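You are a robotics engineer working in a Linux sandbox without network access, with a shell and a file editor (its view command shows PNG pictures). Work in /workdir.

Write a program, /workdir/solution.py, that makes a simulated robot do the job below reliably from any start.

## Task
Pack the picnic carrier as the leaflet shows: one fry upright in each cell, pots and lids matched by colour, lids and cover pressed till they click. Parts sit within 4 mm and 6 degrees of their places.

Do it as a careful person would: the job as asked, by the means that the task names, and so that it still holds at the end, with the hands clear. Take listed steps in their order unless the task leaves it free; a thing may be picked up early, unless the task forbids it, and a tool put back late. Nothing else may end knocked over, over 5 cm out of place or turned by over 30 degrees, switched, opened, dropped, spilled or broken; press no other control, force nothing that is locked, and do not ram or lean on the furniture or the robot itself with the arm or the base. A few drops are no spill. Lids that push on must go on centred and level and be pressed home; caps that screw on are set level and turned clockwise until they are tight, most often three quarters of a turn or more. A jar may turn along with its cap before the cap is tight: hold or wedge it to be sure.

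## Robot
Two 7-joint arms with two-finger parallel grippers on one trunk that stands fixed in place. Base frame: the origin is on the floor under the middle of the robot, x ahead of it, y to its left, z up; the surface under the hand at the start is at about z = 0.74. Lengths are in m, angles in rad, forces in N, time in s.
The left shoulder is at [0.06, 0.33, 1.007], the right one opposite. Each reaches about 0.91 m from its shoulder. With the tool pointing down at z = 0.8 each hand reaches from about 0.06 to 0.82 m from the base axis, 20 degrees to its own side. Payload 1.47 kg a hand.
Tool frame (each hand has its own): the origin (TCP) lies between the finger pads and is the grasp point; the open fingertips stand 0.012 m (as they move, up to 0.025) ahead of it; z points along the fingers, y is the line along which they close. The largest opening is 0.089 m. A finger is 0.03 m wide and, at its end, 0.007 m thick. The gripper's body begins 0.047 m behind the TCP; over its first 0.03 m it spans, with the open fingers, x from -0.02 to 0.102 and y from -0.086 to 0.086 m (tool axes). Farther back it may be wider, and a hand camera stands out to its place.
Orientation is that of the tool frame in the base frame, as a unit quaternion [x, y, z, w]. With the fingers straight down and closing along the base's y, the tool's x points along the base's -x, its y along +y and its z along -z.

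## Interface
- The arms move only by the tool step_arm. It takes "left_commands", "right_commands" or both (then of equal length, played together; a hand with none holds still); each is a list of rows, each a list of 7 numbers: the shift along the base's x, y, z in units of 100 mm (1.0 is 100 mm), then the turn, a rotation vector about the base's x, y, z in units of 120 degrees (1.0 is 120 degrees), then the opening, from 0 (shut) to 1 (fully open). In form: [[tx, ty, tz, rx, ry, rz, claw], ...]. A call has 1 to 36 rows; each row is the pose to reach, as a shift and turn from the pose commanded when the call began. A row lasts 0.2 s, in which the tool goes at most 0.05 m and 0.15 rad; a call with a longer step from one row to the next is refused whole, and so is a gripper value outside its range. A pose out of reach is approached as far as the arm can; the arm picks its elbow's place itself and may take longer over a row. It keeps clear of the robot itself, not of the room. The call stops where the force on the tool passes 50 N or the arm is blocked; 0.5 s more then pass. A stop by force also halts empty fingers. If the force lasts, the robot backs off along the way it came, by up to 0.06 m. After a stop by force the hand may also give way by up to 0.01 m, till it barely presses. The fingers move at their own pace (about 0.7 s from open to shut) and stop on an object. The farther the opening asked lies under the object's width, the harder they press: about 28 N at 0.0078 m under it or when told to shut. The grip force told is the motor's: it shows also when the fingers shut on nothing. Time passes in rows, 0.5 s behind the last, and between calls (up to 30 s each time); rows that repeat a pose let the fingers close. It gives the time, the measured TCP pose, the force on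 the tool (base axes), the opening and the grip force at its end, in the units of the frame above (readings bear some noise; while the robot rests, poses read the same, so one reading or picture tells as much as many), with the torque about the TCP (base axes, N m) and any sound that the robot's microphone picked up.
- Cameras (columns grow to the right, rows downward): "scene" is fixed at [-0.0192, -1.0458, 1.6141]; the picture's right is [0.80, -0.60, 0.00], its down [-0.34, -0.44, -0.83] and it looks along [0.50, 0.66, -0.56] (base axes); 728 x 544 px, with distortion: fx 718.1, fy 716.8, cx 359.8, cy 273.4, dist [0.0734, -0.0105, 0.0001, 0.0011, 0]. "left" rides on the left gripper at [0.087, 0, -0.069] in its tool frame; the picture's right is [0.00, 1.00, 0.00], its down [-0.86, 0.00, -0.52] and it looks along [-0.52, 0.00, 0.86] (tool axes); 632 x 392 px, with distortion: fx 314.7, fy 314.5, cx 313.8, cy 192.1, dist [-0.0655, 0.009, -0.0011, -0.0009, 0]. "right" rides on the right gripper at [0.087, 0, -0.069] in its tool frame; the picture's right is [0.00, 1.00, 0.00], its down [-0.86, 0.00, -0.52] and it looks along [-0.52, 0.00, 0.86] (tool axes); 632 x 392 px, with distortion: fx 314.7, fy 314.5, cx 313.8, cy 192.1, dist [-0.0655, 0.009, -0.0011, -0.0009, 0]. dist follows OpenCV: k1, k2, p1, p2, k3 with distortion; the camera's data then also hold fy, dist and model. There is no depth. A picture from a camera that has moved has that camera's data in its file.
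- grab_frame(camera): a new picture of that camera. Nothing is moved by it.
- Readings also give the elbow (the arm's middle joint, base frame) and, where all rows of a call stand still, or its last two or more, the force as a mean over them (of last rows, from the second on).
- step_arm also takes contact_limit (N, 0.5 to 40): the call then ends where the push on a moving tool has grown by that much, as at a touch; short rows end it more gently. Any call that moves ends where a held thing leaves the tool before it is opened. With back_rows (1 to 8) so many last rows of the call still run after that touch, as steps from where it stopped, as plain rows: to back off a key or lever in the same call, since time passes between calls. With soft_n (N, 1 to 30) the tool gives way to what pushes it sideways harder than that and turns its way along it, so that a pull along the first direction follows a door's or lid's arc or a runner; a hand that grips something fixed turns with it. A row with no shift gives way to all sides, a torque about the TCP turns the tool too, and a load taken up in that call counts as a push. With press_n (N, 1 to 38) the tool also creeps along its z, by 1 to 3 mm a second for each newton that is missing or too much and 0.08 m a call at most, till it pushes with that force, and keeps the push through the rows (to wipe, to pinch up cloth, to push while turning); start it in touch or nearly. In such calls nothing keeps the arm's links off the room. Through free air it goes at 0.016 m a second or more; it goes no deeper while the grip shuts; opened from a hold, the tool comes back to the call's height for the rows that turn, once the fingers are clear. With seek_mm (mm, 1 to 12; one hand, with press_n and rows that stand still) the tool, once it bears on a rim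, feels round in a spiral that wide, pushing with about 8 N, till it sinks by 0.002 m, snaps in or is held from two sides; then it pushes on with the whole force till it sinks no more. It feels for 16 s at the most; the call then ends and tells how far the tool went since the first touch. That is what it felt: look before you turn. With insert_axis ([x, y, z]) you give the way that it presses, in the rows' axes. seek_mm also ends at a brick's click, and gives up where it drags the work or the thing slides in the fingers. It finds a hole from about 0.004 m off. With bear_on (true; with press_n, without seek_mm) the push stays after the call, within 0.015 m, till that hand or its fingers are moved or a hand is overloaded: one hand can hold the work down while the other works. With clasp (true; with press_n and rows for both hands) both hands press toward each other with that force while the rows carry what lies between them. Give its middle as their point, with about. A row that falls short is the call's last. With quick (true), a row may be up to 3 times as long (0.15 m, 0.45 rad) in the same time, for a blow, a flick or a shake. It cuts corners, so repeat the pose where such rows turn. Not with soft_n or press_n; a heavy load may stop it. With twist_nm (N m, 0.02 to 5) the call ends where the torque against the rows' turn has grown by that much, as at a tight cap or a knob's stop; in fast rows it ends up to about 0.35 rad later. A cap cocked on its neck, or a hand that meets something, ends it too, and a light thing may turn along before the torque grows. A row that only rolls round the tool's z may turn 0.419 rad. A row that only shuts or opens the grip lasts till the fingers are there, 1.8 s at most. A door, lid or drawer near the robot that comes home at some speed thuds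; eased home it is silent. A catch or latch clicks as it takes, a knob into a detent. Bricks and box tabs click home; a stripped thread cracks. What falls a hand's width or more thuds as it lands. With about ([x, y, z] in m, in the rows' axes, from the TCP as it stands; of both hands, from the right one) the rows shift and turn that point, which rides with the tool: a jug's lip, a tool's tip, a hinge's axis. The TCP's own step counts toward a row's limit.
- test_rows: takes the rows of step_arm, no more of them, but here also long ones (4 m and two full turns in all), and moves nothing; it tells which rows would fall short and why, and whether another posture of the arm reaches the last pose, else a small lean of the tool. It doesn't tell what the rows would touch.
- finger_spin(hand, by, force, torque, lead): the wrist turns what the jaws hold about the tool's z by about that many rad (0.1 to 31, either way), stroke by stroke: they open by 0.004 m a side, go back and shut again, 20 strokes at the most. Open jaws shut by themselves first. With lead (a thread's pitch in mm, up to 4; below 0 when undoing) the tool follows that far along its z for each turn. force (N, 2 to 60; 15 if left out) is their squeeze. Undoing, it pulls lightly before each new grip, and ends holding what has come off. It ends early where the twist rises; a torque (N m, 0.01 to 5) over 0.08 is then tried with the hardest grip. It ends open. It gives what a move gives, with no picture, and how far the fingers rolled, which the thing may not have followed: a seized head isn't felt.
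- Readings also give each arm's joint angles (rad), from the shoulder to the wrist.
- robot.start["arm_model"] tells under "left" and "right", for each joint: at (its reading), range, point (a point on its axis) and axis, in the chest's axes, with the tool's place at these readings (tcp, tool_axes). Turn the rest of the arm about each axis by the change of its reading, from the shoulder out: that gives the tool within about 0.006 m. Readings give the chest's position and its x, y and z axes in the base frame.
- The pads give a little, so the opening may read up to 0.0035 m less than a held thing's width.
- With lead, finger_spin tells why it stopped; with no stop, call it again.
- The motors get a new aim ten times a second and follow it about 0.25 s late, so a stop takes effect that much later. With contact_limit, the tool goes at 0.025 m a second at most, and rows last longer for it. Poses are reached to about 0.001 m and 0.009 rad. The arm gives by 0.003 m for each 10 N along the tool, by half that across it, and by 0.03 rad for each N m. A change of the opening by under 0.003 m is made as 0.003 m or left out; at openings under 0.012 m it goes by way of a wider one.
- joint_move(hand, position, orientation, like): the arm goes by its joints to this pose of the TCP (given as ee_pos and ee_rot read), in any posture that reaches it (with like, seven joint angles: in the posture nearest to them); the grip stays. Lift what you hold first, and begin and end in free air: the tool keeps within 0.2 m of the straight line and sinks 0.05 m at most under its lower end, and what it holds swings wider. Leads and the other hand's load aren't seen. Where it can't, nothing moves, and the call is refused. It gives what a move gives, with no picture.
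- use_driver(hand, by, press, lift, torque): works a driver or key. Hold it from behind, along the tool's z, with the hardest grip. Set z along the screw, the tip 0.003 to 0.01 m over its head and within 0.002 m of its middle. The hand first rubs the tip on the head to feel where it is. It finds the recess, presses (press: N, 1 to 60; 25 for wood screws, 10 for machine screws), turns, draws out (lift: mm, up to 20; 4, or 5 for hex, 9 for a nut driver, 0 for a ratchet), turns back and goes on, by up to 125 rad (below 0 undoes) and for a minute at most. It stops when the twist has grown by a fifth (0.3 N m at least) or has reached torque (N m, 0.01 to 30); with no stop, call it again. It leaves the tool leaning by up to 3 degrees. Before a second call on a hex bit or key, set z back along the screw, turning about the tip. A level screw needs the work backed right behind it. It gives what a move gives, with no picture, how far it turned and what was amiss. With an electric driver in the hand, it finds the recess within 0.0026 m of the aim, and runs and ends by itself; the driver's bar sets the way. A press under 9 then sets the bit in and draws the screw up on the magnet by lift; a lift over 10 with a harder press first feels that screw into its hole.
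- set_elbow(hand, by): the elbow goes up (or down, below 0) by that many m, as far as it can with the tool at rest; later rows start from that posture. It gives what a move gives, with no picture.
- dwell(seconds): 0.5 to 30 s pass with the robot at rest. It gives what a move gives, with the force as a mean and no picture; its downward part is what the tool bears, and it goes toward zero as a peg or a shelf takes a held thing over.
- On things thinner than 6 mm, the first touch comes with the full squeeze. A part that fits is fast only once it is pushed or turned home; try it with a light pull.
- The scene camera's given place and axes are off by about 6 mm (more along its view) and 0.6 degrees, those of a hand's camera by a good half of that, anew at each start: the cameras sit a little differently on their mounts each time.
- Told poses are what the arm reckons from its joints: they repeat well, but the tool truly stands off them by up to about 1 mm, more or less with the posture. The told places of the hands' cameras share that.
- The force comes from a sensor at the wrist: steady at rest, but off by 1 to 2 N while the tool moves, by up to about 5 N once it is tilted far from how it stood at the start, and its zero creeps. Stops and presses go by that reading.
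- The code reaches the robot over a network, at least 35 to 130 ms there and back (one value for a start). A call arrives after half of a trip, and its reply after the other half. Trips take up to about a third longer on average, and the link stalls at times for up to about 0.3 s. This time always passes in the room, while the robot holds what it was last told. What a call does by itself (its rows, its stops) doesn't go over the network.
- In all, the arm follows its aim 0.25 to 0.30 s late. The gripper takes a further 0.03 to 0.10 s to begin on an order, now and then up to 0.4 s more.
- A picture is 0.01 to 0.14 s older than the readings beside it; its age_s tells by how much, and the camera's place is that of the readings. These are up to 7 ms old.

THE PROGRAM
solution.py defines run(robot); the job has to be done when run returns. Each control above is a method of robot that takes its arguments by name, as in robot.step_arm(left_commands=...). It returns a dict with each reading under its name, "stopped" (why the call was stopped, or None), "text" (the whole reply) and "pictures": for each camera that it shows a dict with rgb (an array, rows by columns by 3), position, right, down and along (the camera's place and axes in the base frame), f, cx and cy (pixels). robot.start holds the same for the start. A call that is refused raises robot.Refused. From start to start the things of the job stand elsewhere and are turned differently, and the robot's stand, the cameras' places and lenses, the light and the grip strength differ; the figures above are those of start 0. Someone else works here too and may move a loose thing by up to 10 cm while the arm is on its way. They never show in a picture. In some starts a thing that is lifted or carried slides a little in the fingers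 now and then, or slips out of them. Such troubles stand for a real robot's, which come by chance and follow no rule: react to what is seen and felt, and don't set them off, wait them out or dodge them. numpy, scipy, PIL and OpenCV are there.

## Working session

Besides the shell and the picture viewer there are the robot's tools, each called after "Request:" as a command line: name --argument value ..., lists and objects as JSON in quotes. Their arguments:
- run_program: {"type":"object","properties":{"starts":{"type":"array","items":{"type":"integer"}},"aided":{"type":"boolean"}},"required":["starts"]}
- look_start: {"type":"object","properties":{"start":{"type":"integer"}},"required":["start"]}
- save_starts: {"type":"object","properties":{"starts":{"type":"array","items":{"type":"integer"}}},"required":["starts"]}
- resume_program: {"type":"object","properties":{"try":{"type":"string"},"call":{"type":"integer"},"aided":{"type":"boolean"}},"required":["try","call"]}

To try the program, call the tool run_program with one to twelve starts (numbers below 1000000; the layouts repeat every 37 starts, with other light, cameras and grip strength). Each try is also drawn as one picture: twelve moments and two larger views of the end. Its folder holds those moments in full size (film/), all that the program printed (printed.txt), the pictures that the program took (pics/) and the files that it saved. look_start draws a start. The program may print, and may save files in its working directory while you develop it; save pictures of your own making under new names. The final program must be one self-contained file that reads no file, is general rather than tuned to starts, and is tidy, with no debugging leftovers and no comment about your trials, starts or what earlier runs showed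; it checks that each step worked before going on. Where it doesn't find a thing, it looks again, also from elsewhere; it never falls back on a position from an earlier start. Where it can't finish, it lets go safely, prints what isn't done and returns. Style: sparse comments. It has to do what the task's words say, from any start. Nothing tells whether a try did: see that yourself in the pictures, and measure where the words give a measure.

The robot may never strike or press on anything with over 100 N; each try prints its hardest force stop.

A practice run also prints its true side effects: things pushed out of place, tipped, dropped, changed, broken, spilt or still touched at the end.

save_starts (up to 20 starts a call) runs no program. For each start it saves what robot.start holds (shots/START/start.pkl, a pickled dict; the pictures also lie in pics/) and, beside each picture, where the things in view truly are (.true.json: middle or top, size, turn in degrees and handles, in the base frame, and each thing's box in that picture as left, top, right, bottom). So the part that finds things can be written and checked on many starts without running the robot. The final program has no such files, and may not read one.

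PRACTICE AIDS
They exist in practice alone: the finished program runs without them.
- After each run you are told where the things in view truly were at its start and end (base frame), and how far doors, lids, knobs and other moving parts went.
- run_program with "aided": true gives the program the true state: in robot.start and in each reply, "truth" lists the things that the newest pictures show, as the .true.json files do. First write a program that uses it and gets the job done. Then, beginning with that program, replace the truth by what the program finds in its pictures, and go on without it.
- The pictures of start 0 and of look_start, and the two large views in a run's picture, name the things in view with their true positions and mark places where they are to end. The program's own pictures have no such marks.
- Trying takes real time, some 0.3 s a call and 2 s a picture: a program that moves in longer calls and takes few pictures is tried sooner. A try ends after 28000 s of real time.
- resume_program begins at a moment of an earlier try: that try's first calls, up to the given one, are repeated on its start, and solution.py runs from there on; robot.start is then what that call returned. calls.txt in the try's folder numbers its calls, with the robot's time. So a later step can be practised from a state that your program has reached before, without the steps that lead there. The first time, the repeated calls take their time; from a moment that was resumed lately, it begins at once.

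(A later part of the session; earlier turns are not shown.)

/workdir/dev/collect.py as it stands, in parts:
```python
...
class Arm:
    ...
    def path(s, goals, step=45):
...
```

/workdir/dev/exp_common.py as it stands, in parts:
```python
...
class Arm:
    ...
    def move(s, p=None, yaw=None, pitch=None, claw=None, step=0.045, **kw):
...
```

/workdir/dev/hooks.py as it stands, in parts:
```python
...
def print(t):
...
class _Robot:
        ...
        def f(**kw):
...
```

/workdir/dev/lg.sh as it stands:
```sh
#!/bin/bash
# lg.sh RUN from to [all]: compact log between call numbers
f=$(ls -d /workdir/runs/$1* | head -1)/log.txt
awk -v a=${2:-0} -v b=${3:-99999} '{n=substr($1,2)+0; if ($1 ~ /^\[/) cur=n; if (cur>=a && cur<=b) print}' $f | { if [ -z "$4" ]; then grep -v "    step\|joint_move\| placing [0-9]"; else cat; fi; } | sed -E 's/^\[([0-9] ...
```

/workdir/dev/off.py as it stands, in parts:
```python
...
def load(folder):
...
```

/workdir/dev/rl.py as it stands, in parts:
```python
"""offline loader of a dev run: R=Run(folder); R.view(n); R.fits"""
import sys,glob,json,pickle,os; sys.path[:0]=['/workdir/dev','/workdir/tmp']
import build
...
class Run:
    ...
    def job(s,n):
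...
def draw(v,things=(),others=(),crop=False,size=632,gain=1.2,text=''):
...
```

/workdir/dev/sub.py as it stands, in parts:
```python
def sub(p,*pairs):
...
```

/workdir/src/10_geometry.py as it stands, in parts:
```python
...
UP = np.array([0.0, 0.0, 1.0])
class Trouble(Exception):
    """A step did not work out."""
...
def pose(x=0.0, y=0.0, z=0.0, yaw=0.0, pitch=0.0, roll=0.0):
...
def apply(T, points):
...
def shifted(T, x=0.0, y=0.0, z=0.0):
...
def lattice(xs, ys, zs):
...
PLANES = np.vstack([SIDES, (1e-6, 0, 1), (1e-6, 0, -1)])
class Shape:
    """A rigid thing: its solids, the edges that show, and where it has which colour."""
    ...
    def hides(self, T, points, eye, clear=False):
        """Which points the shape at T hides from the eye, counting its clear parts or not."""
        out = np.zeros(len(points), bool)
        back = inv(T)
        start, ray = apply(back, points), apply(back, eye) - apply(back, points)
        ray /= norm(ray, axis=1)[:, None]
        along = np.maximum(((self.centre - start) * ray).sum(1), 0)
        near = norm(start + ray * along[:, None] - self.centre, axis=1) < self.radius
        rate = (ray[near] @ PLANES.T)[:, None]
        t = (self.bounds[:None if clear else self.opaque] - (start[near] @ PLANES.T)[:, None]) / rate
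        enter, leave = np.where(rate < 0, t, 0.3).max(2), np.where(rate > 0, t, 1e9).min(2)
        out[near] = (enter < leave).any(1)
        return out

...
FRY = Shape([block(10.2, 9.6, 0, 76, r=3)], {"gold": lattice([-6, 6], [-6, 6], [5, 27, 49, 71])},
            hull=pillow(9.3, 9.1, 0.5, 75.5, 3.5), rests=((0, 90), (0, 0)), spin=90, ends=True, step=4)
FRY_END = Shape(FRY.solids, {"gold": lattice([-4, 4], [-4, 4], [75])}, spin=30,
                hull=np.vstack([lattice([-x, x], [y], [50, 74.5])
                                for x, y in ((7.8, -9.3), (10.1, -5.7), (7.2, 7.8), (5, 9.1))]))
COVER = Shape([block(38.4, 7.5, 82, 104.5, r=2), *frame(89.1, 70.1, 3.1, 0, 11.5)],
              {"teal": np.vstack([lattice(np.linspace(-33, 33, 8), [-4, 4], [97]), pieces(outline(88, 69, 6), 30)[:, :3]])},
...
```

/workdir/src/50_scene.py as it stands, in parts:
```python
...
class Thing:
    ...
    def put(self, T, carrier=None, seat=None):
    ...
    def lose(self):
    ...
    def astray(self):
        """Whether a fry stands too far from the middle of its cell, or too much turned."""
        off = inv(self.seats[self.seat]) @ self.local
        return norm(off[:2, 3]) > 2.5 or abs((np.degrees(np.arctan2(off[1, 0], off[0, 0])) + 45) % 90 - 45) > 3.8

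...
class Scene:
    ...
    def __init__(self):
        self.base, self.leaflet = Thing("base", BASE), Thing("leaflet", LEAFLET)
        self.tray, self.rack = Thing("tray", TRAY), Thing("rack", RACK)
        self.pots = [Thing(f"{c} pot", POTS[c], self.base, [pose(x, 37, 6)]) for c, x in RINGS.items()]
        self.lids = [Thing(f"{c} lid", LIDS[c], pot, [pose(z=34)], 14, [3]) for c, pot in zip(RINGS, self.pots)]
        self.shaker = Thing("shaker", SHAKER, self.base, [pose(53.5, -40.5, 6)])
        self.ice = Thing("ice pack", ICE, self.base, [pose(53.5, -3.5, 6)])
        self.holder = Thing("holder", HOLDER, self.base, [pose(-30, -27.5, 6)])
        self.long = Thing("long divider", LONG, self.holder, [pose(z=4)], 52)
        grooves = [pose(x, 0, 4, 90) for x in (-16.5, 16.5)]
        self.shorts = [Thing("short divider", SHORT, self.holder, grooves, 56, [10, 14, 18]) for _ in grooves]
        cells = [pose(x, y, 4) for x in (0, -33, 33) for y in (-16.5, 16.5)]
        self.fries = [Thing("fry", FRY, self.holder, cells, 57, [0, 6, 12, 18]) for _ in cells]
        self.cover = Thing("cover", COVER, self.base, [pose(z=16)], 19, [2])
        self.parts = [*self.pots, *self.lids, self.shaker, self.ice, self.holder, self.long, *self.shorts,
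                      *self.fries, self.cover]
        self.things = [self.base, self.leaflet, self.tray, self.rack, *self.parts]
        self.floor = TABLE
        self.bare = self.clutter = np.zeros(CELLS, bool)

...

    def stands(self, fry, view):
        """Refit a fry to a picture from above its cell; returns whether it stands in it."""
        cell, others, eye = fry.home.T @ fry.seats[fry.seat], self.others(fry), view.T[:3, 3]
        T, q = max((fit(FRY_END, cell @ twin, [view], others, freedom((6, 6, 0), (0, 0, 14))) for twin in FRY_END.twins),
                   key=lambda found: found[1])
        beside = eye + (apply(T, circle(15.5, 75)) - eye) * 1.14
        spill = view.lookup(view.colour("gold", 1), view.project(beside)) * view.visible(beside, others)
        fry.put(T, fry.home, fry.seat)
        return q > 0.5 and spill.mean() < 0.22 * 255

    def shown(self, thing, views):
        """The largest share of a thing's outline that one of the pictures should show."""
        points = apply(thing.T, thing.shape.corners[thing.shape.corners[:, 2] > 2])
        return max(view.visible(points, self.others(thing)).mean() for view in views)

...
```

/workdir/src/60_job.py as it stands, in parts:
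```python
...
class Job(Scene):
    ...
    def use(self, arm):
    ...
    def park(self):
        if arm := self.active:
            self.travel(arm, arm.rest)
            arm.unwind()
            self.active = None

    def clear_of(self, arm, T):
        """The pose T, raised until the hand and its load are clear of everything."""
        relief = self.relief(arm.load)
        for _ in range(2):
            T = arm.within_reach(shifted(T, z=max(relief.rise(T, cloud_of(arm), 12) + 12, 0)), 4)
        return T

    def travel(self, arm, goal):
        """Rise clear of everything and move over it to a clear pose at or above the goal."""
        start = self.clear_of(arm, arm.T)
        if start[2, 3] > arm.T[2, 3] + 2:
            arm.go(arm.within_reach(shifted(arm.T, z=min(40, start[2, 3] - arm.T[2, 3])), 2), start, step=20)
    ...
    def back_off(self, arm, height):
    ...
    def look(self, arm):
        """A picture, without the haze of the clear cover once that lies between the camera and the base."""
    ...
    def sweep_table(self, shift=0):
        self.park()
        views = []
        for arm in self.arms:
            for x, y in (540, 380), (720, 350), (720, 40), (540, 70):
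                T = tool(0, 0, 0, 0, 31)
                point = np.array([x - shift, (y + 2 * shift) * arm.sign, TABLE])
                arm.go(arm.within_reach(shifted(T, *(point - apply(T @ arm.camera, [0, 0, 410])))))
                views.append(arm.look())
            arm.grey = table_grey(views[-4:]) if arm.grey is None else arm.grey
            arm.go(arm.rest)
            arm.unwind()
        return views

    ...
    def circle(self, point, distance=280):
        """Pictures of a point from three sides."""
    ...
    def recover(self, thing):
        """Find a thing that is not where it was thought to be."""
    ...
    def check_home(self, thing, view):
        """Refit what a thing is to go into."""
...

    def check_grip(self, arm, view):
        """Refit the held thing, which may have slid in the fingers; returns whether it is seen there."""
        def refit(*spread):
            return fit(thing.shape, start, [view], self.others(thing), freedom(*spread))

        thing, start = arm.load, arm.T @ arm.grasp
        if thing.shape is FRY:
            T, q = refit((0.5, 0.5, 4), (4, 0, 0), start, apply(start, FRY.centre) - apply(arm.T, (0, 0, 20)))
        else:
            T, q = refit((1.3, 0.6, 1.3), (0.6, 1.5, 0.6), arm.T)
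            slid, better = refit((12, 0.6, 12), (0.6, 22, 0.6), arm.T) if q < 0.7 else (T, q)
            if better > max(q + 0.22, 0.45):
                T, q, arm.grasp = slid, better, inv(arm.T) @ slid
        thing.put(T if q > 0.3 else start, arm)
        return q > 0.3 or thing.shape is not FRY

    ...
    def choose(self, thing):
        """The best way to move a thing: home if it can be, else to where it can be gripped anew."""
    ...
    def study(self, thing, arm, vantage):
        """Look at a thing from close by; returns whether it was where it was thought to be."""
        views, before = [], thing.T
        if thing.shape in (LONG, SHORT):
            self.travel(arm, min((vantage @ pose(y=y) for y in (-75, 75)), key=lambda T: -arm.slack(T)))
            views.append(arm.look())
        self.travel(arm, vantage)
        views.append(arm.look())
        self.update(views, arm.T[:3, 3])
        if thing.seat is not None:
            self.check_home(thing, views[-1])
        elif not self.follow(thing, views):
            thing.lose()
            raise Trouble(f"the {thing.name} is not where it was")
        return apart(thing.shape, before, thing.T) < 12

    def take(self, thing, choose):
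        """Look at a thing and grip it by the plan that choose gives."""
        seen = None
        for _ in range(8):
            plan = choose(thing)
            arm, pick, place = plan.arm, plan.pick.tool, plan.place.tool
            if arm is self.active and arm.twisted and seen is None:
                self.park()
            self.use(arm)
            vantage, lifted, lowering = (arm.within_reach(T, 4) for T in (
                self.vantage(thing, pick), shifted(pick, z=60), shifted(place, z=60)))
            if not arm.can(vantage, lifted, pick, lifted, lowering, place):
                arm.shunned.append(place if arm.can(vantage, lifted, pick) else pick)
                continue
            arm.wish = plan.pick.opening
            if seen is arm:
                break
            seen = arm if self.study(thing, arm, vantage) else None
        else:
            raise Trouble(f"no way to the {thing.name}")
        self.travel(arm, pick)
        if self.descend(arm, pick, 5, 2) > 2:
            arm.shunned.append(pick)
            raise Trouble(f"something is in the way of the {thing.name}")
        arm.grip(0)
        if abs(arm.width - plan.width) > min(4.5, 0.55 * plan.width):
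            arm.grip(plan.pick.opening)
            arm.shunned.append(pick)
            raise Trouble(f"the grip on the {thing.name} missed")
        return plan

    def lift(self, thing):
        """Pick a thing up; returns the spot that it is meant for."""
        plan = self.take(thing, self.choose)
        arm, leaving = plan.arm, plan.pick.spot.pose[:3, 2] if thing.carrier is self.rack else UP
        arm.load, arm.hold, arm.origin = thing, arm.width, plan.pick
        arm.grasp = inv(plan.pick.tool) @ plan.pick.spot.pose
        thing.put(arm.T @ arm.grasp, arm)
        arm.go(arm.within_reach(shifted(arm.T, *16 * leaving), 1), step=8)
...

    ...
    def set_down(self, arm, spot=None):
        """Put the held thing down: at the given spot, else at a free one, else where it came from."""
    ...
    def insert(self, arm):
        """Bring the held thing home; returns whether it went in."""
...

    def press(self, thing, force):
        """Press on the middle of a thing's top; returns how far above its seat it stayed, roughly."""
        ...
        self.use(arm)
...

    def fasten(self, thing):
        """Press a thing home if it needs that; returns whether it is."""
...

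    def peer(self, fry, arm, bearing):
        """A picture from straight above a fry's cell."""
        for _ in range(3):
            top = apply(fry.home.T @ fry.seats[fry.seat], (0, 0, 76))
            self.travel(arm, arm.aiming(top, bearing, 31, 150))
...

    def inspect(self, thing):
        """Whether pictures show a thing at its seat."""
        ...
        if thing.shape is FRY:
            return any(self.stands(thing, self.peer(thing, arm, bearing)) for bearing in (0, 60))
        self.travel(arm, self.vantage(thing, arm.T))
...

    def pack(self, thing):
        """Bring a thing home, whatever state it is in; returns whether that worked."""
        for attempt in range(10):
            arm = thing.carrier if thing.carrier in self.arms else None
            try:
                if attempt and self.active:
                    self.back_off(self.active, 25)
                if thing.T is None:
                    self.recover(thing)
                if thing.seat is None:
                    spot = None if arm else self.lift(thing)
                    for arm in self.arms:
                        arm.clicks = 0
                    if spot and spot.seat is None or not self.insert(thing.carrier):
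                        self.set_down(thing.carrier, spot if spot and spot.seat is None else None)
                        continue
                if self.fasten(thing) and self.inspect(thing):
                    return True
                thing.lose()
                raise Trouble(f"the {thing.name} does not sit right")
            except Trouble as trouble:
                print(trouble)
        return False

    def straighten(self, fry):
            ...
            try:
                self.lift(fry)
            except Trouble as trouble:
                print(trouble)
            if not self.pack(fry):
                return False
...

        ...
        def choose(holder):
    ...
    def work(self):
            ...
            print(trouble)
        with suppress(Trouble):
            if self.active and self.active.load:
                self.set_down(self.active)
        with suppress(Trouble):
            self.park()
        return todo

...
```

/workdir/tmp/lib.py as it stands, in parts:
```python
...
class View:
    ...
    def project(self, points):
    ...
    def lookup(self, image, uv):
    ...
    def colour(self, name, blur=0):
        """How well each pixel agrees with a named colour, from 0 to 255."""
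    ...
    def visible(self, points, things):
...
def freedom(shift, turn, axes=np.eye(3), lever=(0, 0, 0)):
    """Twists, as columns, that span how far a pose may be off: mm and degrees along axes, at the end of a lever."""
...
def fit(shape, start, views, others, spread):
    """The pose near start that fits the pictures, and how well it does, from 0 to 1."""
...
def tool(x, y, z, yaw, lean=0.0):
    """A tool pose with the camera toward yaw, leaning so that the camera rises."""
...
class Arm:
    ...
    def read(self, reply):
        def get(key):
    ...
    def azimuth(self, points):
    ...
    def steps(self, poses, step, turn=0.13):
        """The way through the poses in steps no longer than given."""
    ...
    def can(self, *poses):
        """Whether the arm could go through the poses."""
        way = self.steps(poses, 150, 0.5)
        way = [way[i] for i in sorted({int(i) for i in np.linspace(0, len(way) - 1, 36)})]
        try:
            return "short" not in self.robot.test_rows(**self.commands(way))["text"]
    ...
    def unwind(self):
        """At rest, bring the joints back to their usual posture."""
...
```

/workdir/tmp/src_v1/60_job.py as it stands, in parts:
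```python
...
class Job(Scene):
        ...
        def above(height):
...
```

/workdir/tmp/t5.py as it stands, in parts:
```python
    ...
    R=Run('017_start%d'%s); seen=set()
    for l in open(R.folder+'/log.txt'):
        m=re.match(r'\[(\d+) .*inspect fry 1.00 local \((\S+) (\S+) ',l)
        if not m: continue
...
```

View /workdir/tmp/o.png

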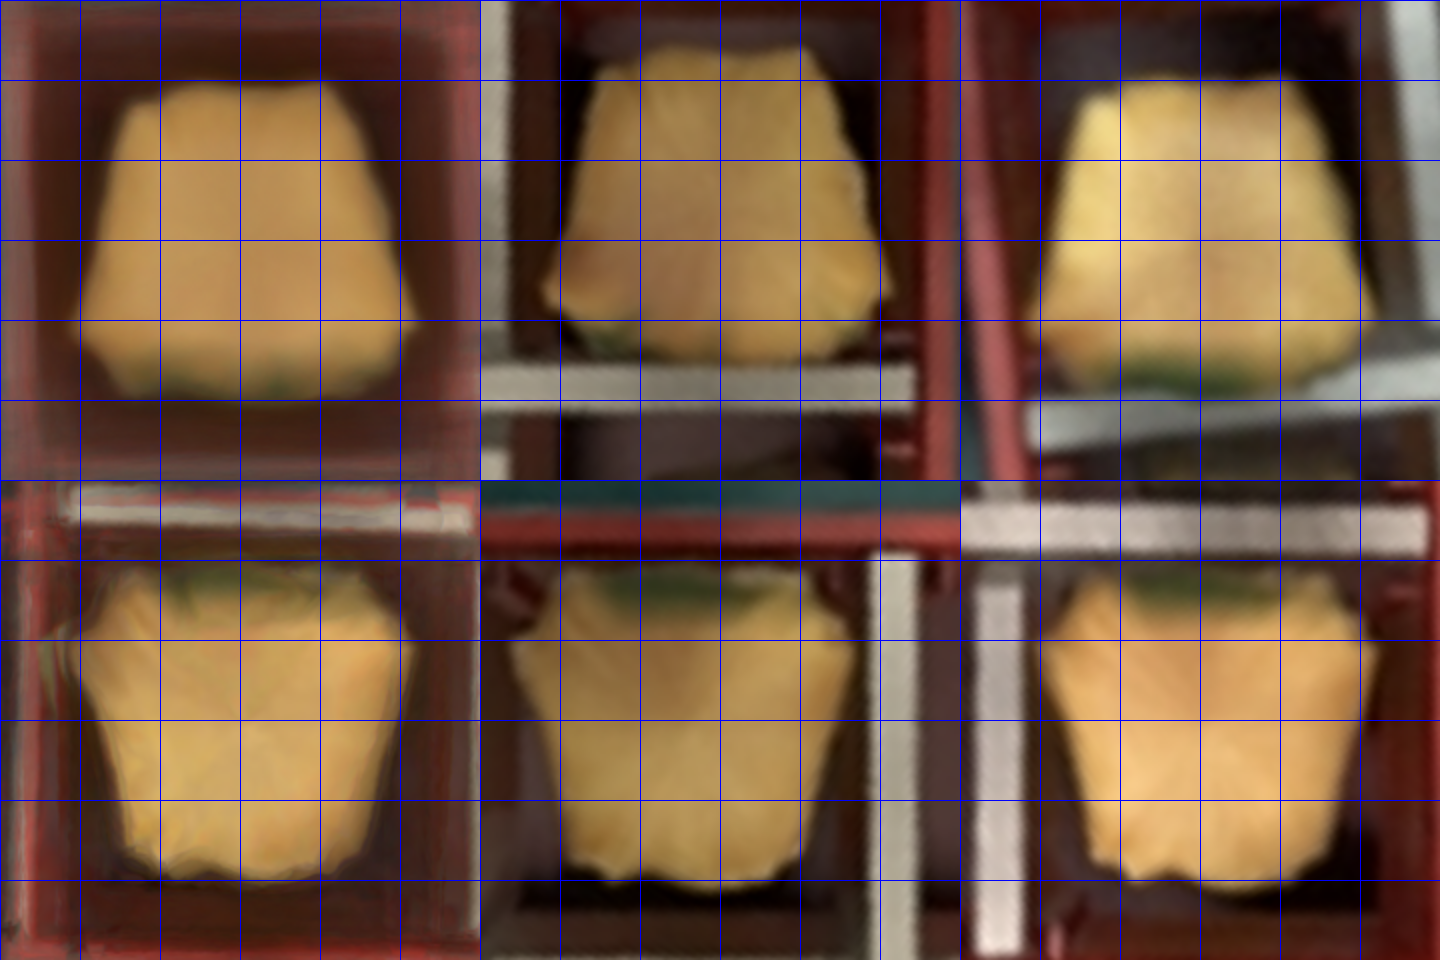

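```bash
cd /workdir && W=220 dev/lg.sh 017_start8 335 374 all | grep "step\|joint_move\|plan\|test" | sed -E 's/ F \[[^]]*\]//; s/stopped.*//' | cut -c1-150; echo; W=220 dev/lg.sh 017_start7 298 303 all | grep "step" | cut -c1-130;  W=220 dev/lg.sh 017_start7 362 372 all | grep "step" | cut -c1-130; W=220 dev/lg.sh 017_start36 270 330 all | grep -A7 "plan.* w 3 " | grep "plan\|step" | head -14| cut -c1-150; grep -A3 "'slotted block'" /dev/null; python - <<'E'
import pickle
for s in (7,36):
    D=pickle.load(open('/workdir/runs/017_start%d/dev.pkl'%s,'rb')); last=None
    for m in D['meta']:
        for t in m['truth'] or []:
            if t['name']=='slotted block' and (t['centre'],t['yaw'])!=last: last=(t['centre'],t['yaw']); print(s,m['n'],last,t.get('tilt'))
E
```

```text
335 step l 17 [603 61.2 824.7] w 0.0027 q [0 0.7 0.5 1.6 -0.4 1 -0.7] 
336 step l 2 [603.5 61 825] w 0.0132 q [0 0.7 0.5 1.6 -0.4 1 -0.7] 
337 step l 4 [602.3 61.9 836.7] w 0.0128 q [0 0.7 0.5 1.6 -0.4 1 -0.7] 
338 step l 5 [603.4 64.4 855] w 0.0128 q [0 0.6 0.5 1.6 -0.4 1 -0.7] 
339 step l 2 [603.4 64.5 855] w 0.0 q [0 0.6 0.5 1.6 -0.4 1 -0.7] 
340 step l 17 [603.1 63.9 824.3] w 0.0 q [0 0.7 0.6 1.6 -0.4 1 -0.7] 
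341 step l 4 [601.3 64.8 838.1] w 0.0 q [0 0.7 0.6 1.6 -0.4 1 -0.7] 
342 step l 5 [601.7 65 874.8] w 0.0 q [0 0.6 0.6 1.6 -0.4 1.1 -0.7] 
344 plan left cost 11.6 w 19 pick[7.7 lean 60 bear -8 slack 335 open 28] place[1.0 lean -30 bear -51 slack 40 open 28 seat 0 drop 0]
346 step l 22 [550.9 478.9 858.7] w 0.0281 q [-0.5 0.1 0.2 2.5 0.2 0.1 -0.3] 
347 step l 4 [546.5 499.6 848.6] w 0.0281 q [-0.7 0.2 0.4 2.5 0.4 0 -0.5] 
349 plan left cost 11.6 w 19 pick[7.6 lean 60 bear -7 slack 335 open 28] place[1.1 lean -30 bear -51 slack 40 open 28 seat 0 drop 0]
351 step l 9 [553 500.7 810.7] w 0.0281 q [-1.2 0.8 0.8 2.6 0 -1 -0.7] 
352 step l 11 [551.7 500 782.1] w 0.0281 q [-1.1 0.9 0.8 2.5 0 -1.1 -0.7] 
353 step l 2 [551.6 500.2 781.6] w 0.02 q [-1.1 1 0.8 2.5 0 -1.1 -0.7] 
354 step l 5 [552.3 500.2 797.2] w 0.02 q [-1.2 0.9 0.8 2.6 0 -1.1 -0.7] 
355 step l 4 [551.5 499.8 810.3] w 0.02 q [-1.2 0.9 0.8 2.6 0 -1.1 -0.7] 
356 step l 22 [584.6 98.2 895] w 0.02 q [1.2 0.8 -0.9 1.4 0.2 1.4 -0.9] 
357 step l 5 [586.2 59.1 894.4] w 0.02 q [1 1 -0.8 1 0.2 1.7 -1] 
360 step l 3 [587.4 58.9 895] w 0.02 q [1 1 -0.8 0.9 0.2 1.7 -1] 
361 step l 19 [586.7 59.5 834.1] w 0.02 q [1 1.1 -0.8 1 0.3 1.6 -1] 
362 step l 2 [586.7 59.6 834] w 0.0288 q [1 1.1 -0.8 1 0.3 1.6 -1] 
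363 step l 5 [586.8 59.3 868] w 0.0288 q [1 1 -0.8 1 0.3 1.7 -1] 
364 step l 20 [548.6 95.1 874.9] w 0.0288 q [1.4 0.3 -0.9 2.3 0.9 0.2 -0.7] 
366 plan left cost 8.8 w 19 pick[4.0 lean 60 bear -11 slack 342 open 34] place[1.9 lean -30 bear -47 slack 36 open 28 seat 5 drop 0]
368 step l 23 [551.2 464 848.1] w 0.0348 q [2 -0.2 -2.3 2.5 -0.1 0 -0.2] 
370 plan left cost 8.7 w 19 pick[4.0 lean 60 bear -11 slack 342 open 34] place[1.9 lean -30 bear -47 slack 36 open 28 seat 5 drop 0]
371 test: left hand would fall short: row 11, 12 (row 11: joint 1 at its end (1 is at the shoulder); short by 0.039 m and 0.192 rad; another posture o
372 plan left cost 10.1 w 19 pick[2.3 lean 45 bear -11 slack 341 open 34] place[4.5 lean -45 bear -137 slack 268 open 28 seat 5 drop 0]
374 step l 7 [559.5 465.1 813.5] w 0.0348 q [2.3 -0.4 -2.6 2.6 -0.1 -0.6 -0.3] 

299 step l 6 [819.4 99.5 836.4] F [0.5, -0.3, 0.3] w 0.0175 q [0.2 1.2 0.2 0.8 -0.2 0.9 -1.4] 
300 step l 12 [821.5 100.2 804.2] F [0.8, -0.1, 0.0] w 0.0175 q [0.2 1.2 0.2 0.8 -0.2 0.8 -1.3] 
301 step l 2 [821 100.2 806.1] F [0.8, -0.5, 3.0] w 0.0059 q [0.2 1.2 0.2 0.8 -0.2 0.8 -1.3] 
302 step l 2 [821 100.3 804.2] F [0.7, -0.1, -0.1] w 0.0182 q [0.2 1.2 0.2 0.8 -0.2 0.8 -1.3] 
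303 step l 5 [821.4 100.3 829] F [0.6, 0.1, 0.3] w 0.0182 q [0.2 1.2 0.2 0.7 -0.2 0.9 -1.4] 
363 step r 12 [809.8 54.6 839.5] F [0.7, -0.1, -0.1] w 0.0188 q [0.2 1.3 0.6 0.7 0.1 0.6 -1.3] 
364 step r 10 [810.2 54.8 814.7] F [0.5, -0.3, 0.0] w 0.0188 q [0.2 1.4 0.6 0.7 0.1 0.6 -1.3] 
365 step r 2 [809.8 55.2 814.8] F [1.0, 0.3, 1.2] w 0.0036 q [0.2 1.4 0.6 0.7 0.1 0.6 -1.3] 
366 step r 5 [806.9 56.1 830.1] F [1.0, -0.3, -0.3] w 0.0033 q [0.2 1.3 0.6 0.7 0.1 0.6 -1.3] 
367 step r 4 [806.7 55.8 837.4] F [0.7, -0.3, -0.4] w 0.0026 q [0.2 1.3 0.6 0.7 0.1 0.6 -1.3] 
368 step r 16 [626.6 -73.5 876.8] F [0.9, -0.1, -0.1] w 0.0026 q [-0.5 0.8 0.9 1.7 0.3 0.8 -1.7] 
371 step r 19 [626.6 -74.4 819] F [0.7, 0.0, 0.6] w 0.0033 q [-0.5 0.9 0.8 1.7 0.3 0.7 -1.7] stopped in row 19 (right hand): the f
372 step r 2 [626.5 -74.4 819] F [0.6, -0.2, 0.1] w 0.0129 q [-0.5 0.9 0.8 1.7 0.3 0.7 -1.7] 
283 plan left cost 7.5 w 3 pick[5.2 lean 4 bear -90 slack 12 open 18] place[0.6 lean -0 bear 33 slack 94 open 13 seat 1 drop 14]
285 step l 13 [696.5 202.2 866.4] F [1.0, 0.4, -0.6] w 0.018 q [-0.2 0.7 0.5 1.4 -0.4 1 -1.4] 
288 step l 8 [769.5 186.9 870.6] F [0.6, 0.0, -0.3] w 0.018 q [0 1.1 0.4 0.7 -0.4 1.3 -1.4] 
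290 plan left cost 8.0 w 3 pick[5.6 lean 4 bear -90 slack 10 open 18] place[0.6 lean -0 bear 33 slack 89 open 13 seat 1 drop 14]
292 step l 5 [776.4 178.1 835.2] F [0.7, 0.4, -0.3] w 0.018 q [0.1 1.2 0.4 0.7 -0.4 1.3 -1.5] 
293 step l 10 [776.8 178.7 810.2] F [0.4, 0.5, 0.1] w 0.018 q [0.1 1.2 0.4 0.7 -0.4 1.2 -1.4] 
294 step l 2 [776.7 178.8 810.4] F [0.3, 0.4, 0.9] w 0.0027 q [0.1 1.2 0.4 0.7 -0.4 1.2 -1.4] 
295 step l 5 [775.5 178.8 826] F [0.9, 0.0, -0.2] w 0.0027 q [0 1.1 0.4 0.7 -0.4 1.2 -1.4] 
309 plan left cost 2.3 w 3 pick[0.2 lean -0 bear 90 slack 28 open 18] place[0.3 lean 0 bear 35 slack 71 open 13 seat 0 drop 14]
311 step l 15 [667.5 208.2 871.1] F [1.1, 0.4, 0.0] w 0.018 q [0.3 0.6 -0.1 1.5 0 1.1 1.5] 
314 step l 8 [740.8 193.3 871.4] F [0.7, 0.4, 0.0] w 0.018 q [0.2 0.9 -0.1 0.9 0.1 1.3 1.5] 
316 plan left cost 2.2 w 3 pick[0.0 lean 1 bear 90 slack 30 open 18] place[0.5 lean 0 bear 35 slack 71 open 13 seat 0 drop 14]
318 step l 5 [741.9 192.5 834.5] F [0.8, 0.2, 0.0] w 0.018 q [0.2 0.9 -0.1 1 0.1 1.2 1.5] 
319 step l 10 [742 192.5 809.9] F [0.6, 0.5, 0.3] w 0.018 q [0.2 1 -0.1 1 0.1 1.1 1.5] 
```

```bash
cd /workdir && python - <<'E'
import sys,re; sys.path.insert(0,'dev')
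from sub import sub
s=open('src/10_geometry.py').read(); a=s.index('FRY_END = '); b=s.index('COVER = Shape(')
sub('10',s[a:b],'''FRY_ENDS = [Shape(FRY.solids, {"gold": lattice([-4, 4], [-4, 4], [75])}, spin=30,
                  hull=np.array([(x, y, z) for x, y in section for z in (50, 74)]))
            for section in (((-10.1, -5.5), (-7.3, -9.1), (7, -9.1), (10.6, -5.2), (5.5, 9.7), (-3, 9.7), (-7, 8.3)),
                            ((-10.4, -4.5), (-7.3, -9.2), (7, -9.3), (10.4, -4.5), (6.5, 8.8), (0, 9.8), (-7.1, 8)))]
''','''rate = (ray[near] @ PLANES.T)[:, None]''','''rate = (ray[near] @ PLANES.T)[:, None] + 1e-12''')
s=open('src/50_scene.py').read(); a=s.index('    def stands('); b=s.index('    def shown(')
sub('50',s[a:b],'''    def stands(self, fry, view):
        """Refit a fry to a picture from straight above; returns whether it shows the fry standing."""
        foot, others, eye = pose(*fry.centre - 38 * UP), self.others(fry), view.T[:3, 3]
        T, q = max((fit(end, foot @ twin, [view], others, freedom((6, 6, 0), (0, 0, 14)))
                    for end in FRY_ENDS for twin in end.twins), key=lambda found: found[1])
        beside = eye + (apply(T, circle(15.5, 75)) - eye) * 1.14
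        spill = view.lookup(view.colour("gold", 1), view.project(beside)) * view.visible(beside, others)
        if q < 0.5 or spill.mean() > 0.22 * 255:
            return False
        fry.put(T, fry.carrier, fry.seat)
        return True

''','[0, 6, 12, 18]','[0, 4, 8]','> 2.5 or abs(','> 2.9 or abs(','> 3.8','> 5')
sub('30','''        way = self.steps(poses, 150, 0.5)
        way = [way[i] for i in sorted({int(i) for i in np.linspace(0, len(way) - 1, 36)})]
''','''        way = next(way for k in range(1, 20) if len(way := self.steps(poses, 40 * k, 0.13 * k)) <= 36)
''' if 0 else '''        ways = (self.steps(poses, 40 * k, 0.13 * k) for k in range(1, 30))
        way = next(way for way in ways if len(way) <= 36)
''','> 1.2','> 0.7')
s=open('src/60_job.py').read(); a=s.index('    def peer('); b=s.index('    def inspect(')
sub('60',s[a:b],'',
'''            return any(self.stands(thing, self.peer(thing, arm, bearing)) for bearing in (0, 60))''','''            return self.check_upright(thing, arm)''',
'''    def check_grip(self''','''    def check_upright(self, fry, arm):
        """Whether a fry is seen standing, from straight above."""
        for bearing in 0, 30, -30:
            centre = fry.centre
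            T = tool(0, 0, 0, np.degrees(arm.azimuth(centre)) + bearing, 20)
            self.travel(arm, shifted(T, *centre + 185 * UP - (T @ arm.camera)[:3, 3]))
            view = arm.look()
            if fry.seat is not None:
                self.check_home(fry, view)
            if norm(fry.centre - centre) < 10 and self.stands(fry, view):
                return True
        return False

    def check_grip(self''',
'''        views, before = [], thing.T
''','''        views, before = [], thing.T
        if thing.shape is FRY and abs(before[2, 2]) > 0.98 and self.check_upright(thing, arm):
            return True
''',
'''            self.travel(arm, arm.rest)
            arm.unwind()
            self.active = None
''','''            try:
                self.travel(arm, arm.rest)
            except Trouble as trouble:
                print(trouble)
            arm.unwind()
            self.active = None

    def retreat(self):
        """Get clear after a mishap."""
        if arm := self.active:
            with suppress(Trouble):
                self.back_off(arm, min(25, self.floor + 250 - arm.T[2, 3]))
            if arm.twisted:
                self.park()
''',
'''        seen = None
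        for _ in range(8):
            plan = choose(thing)
            arm, pick, place = plan.arm, plan.pick.tool, plan.place.tool
            if arm is self.active and arm.twisted and seen is None:
                self.park()
            self.use(arm)
''','''        seen = None
        for attempt in range(8):
            plan = choose(thing)
            arm, pick, place = plan.arm, plan.pick.tool, plan.place.tool
            if attempt == 0 and arm.twisted:
                self.park()
            self.use(arm)
''',
'''                arm.shunned.append(place if arm.can(vantage, lifted, pick) else pick)
                continue
''','''                arm.shunned.append(place if arm.can(vantage, lifted, pick) else pick)
                if arm.twisted:
                    self.park()
                continue
''',
'''        if abs(arm.width - plan.width) > min(4.5, 0.55 * plan.width):''','''        if not max(plan.width - 4.5, 0.45 * plan.width) < arm.width < plan.width + 4.5:''',
'''arm.load, arm.hold, arm.origin = thing, arm.width, plan.pick''','''arm.load, arm.hold, arm.origin = thing, plan.width, plan.pick''',
'''        for attempt in range(10):
            arm = thing.carrier if thing.carrier in self.arms else None
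            try:
                if attempt and self.active:
                    self.back_off(self.active, 25)
                if thing.T is None:
                    self.recover(thing)
                if thing.seat is None:
                    spot = None if arm else self.lift(thing)
                    for arm in self.arms:
                        arm.clicks = 0
                    if spot and spot.seat is None or not self.insert(thing.carrier):
                        self.set_down(thing.carrier, spot if spot and spot.seat is None else None)
                        continue
                if self.fasten(thing) and self.inspect(thing):
                    return True
                thing.lose()
                raise Trouble(f"the {thing.name} does not sit right")
            except Trouble as trouble:
                print(trouble)
        return False
''','''        for _ in range(12):
            try:
                if thing.T is None:
                    self.recover(thing)
                if thing.seat is None and not self.move(thing):
                    continue
                if self.fasten(thing) and self.inspect(thing):
                    return True
                thing.lose()
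                raise Trouble(f"the {thing.name} does not sit right")
            except Trouble as trouble:
                print(trouble)
                self.retreat()
        return False
''',
'''    def press(self, thing, force):''','''    def move(self, thing):
        """Carry a thing home, or to where it can be gripped anew; returns whether it is home."""
        spot = None if thing.carrier in self.arms else self.lift(thing)
        self.use(thing.carrier)
        for arm in self.arms:
            arm.clicks = 0
        if spot and spot.seat is None:
            self.set_down(self.active, spot)
        elif not self.insert(self.active):
            self.set_down(self.active)
        return thing.seat is not None

    def press(self, thing, force):''',
'''                self.lift(fry)
            except Trouble as trouble:
                print(trouble)
''','''                self.move(fry)
            except Trouble as trouble:
                print(trouble)
                self.retreat()
''',
'''        for _ in range(3):
            if not fry.astray():''','''        for _ in range(2):
            if not fry.astray():''',
'''        with suppress(Trouble):
            if self.active and self.active.load:
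                self.set_down(self.active)
        with suppress(Trouble):
            self.park()
''','''        for arm in self.arms:
            if arm.load:
                self.use(arm)
                with suppress(Trouble):
                    self.set_down(arm)
        self.park()
''')
E
cat > tmp/t2.py <<'E'
import sys,re; sys.path.insert(0,'/workdir/dev')
from rl import *
import time
out=[]
for s in (0,5,13,7,36,22,12):
    R=Run('017_start%d'%s); seen=set(); j=None
    for l in open(R.folder+'/log.txt'):
        m=re.match(r'\[(\d+) .*inspect fry 1.00 local \((\S+) (\S+) ',l)
        if not m or (m[2][:3],m[3][:3]) in seen: continue
        seen.add((m[2][:3],m[3][:3]))
        n=int(m[1]); h=[f for f in R.fits if f['n']==n and f['shape']=='HOLDER'][-1]; c=apply(h['U'],(float(m[2]),float(m[3]),42))
        tr=min((t for t in R.meta[n]['truth'] if 'zucch' in t['name']),key=lambda t:norm(np.array(t['centre'])*1000-c))
        if norm(np.array(tr['centre'])*1000-c)>5 or h['err'] is None: continue
        j=R.job(n); j.holder.put(h['U'],j.base,0); f=min(j.fries,key=lambda f:norm(f.centre-c) if f.T is not None else 1e9); t=time.time()
        if f.seat is None: continue
        f.put(j.holder.T@f.seats[f.seat],j.holder,f.seat)
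        ok=j.stands(f,R.view(n)); t=time.time()-t; R.cache.clear()
        out.append([ok,*(f.centre-np.array(tr['centre'])*1000-h['err'])[:2],(np.degrees(np.arctan2(f.T[1,0],f.T[0,0]))-tr['yaw']+45)%90-45,t])
out=np.array(out); print(len(out),out.mean(0),out.std(0),abs(out).max(0)); print(out[:,3])
R=Run('017_start0'); j=R.job(484); f=next(f for f in j.fries if f.T is None); F=[x for x in R.fits if x['n']==484 and x['shape']=='FRY']; T=max(F,key=lambda x:x['q'])['U']; print(T.round(2),apply(T,FRY.centre)); print([t for t in R.meta[484]['truth'] if 'zucc' in t['name']][-2:])
cv2.imwrite('tmp/o.png',np.hstack([draw(R.view(n),[(FRY,T)],crop=True,size=400) for n in (478,481,484)]))
E
python tmp/t2.py
```

```text
74 [ 1.   0.1 -0.   0.1  0.6] [0.  0.5 0.8 4.9 0.2] [ 1.   1.4  2.5 17.6  1.2]
[  0.5   0.1   1.8   0.6   2.7   4.3   3.3   4.5   6.2   1.5   6.9   2.6   4.3 -13.   17.6   4.3   5.6 -13.6   5.5 -12.7  -1.4 -12.2 -12.7  -0.8  -4.1  -1.8   0.3  -1.   -0.2   0.4   0.3   0.5  -1.1
  -0.3  -0.4  -4.8  -1.4 -10.5  -2.4  -0.5  -1.3  -4.1  -0.9  -0.4  -0.3  -0.4   0.2  -1.7  -1.   -2.8  -0.6  -0.5   1.4  -0.5  -0.2   0.9  -1.1   1.2  -0.6   0.5   3.6   2.1  -1.7   1.3   3.3   3.8
   4.7   4.2   2.5  -1.   -1.    5.9   5.5   6.2]
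[[ -0.7  -0.3   0.6 658.8]
 [  0.7  -0.    0.7 351.7]
 [ -0.2   0.9   0.2 766.9]
 [  0.    0.    0.    1. ]] [682.8 379.8 775.8]
[{'name': 'zucchini fry', 'centre': [0.683, 0.374, 0.76], 'size': [0.021, 0.019, 0.076], 'yaw': 160.0, 'tilt': 99, 'foot_top_z': [0.741, 0.779]}, {'name': 'zucchini fry', 'centre': [0.728, 0.347, 0.762], 'size': [0.021, 0.019, 0.076], 'yaw': -76.0, 'tilt': 90, 'foot_top_z': [0.753, 0.772]}]
```

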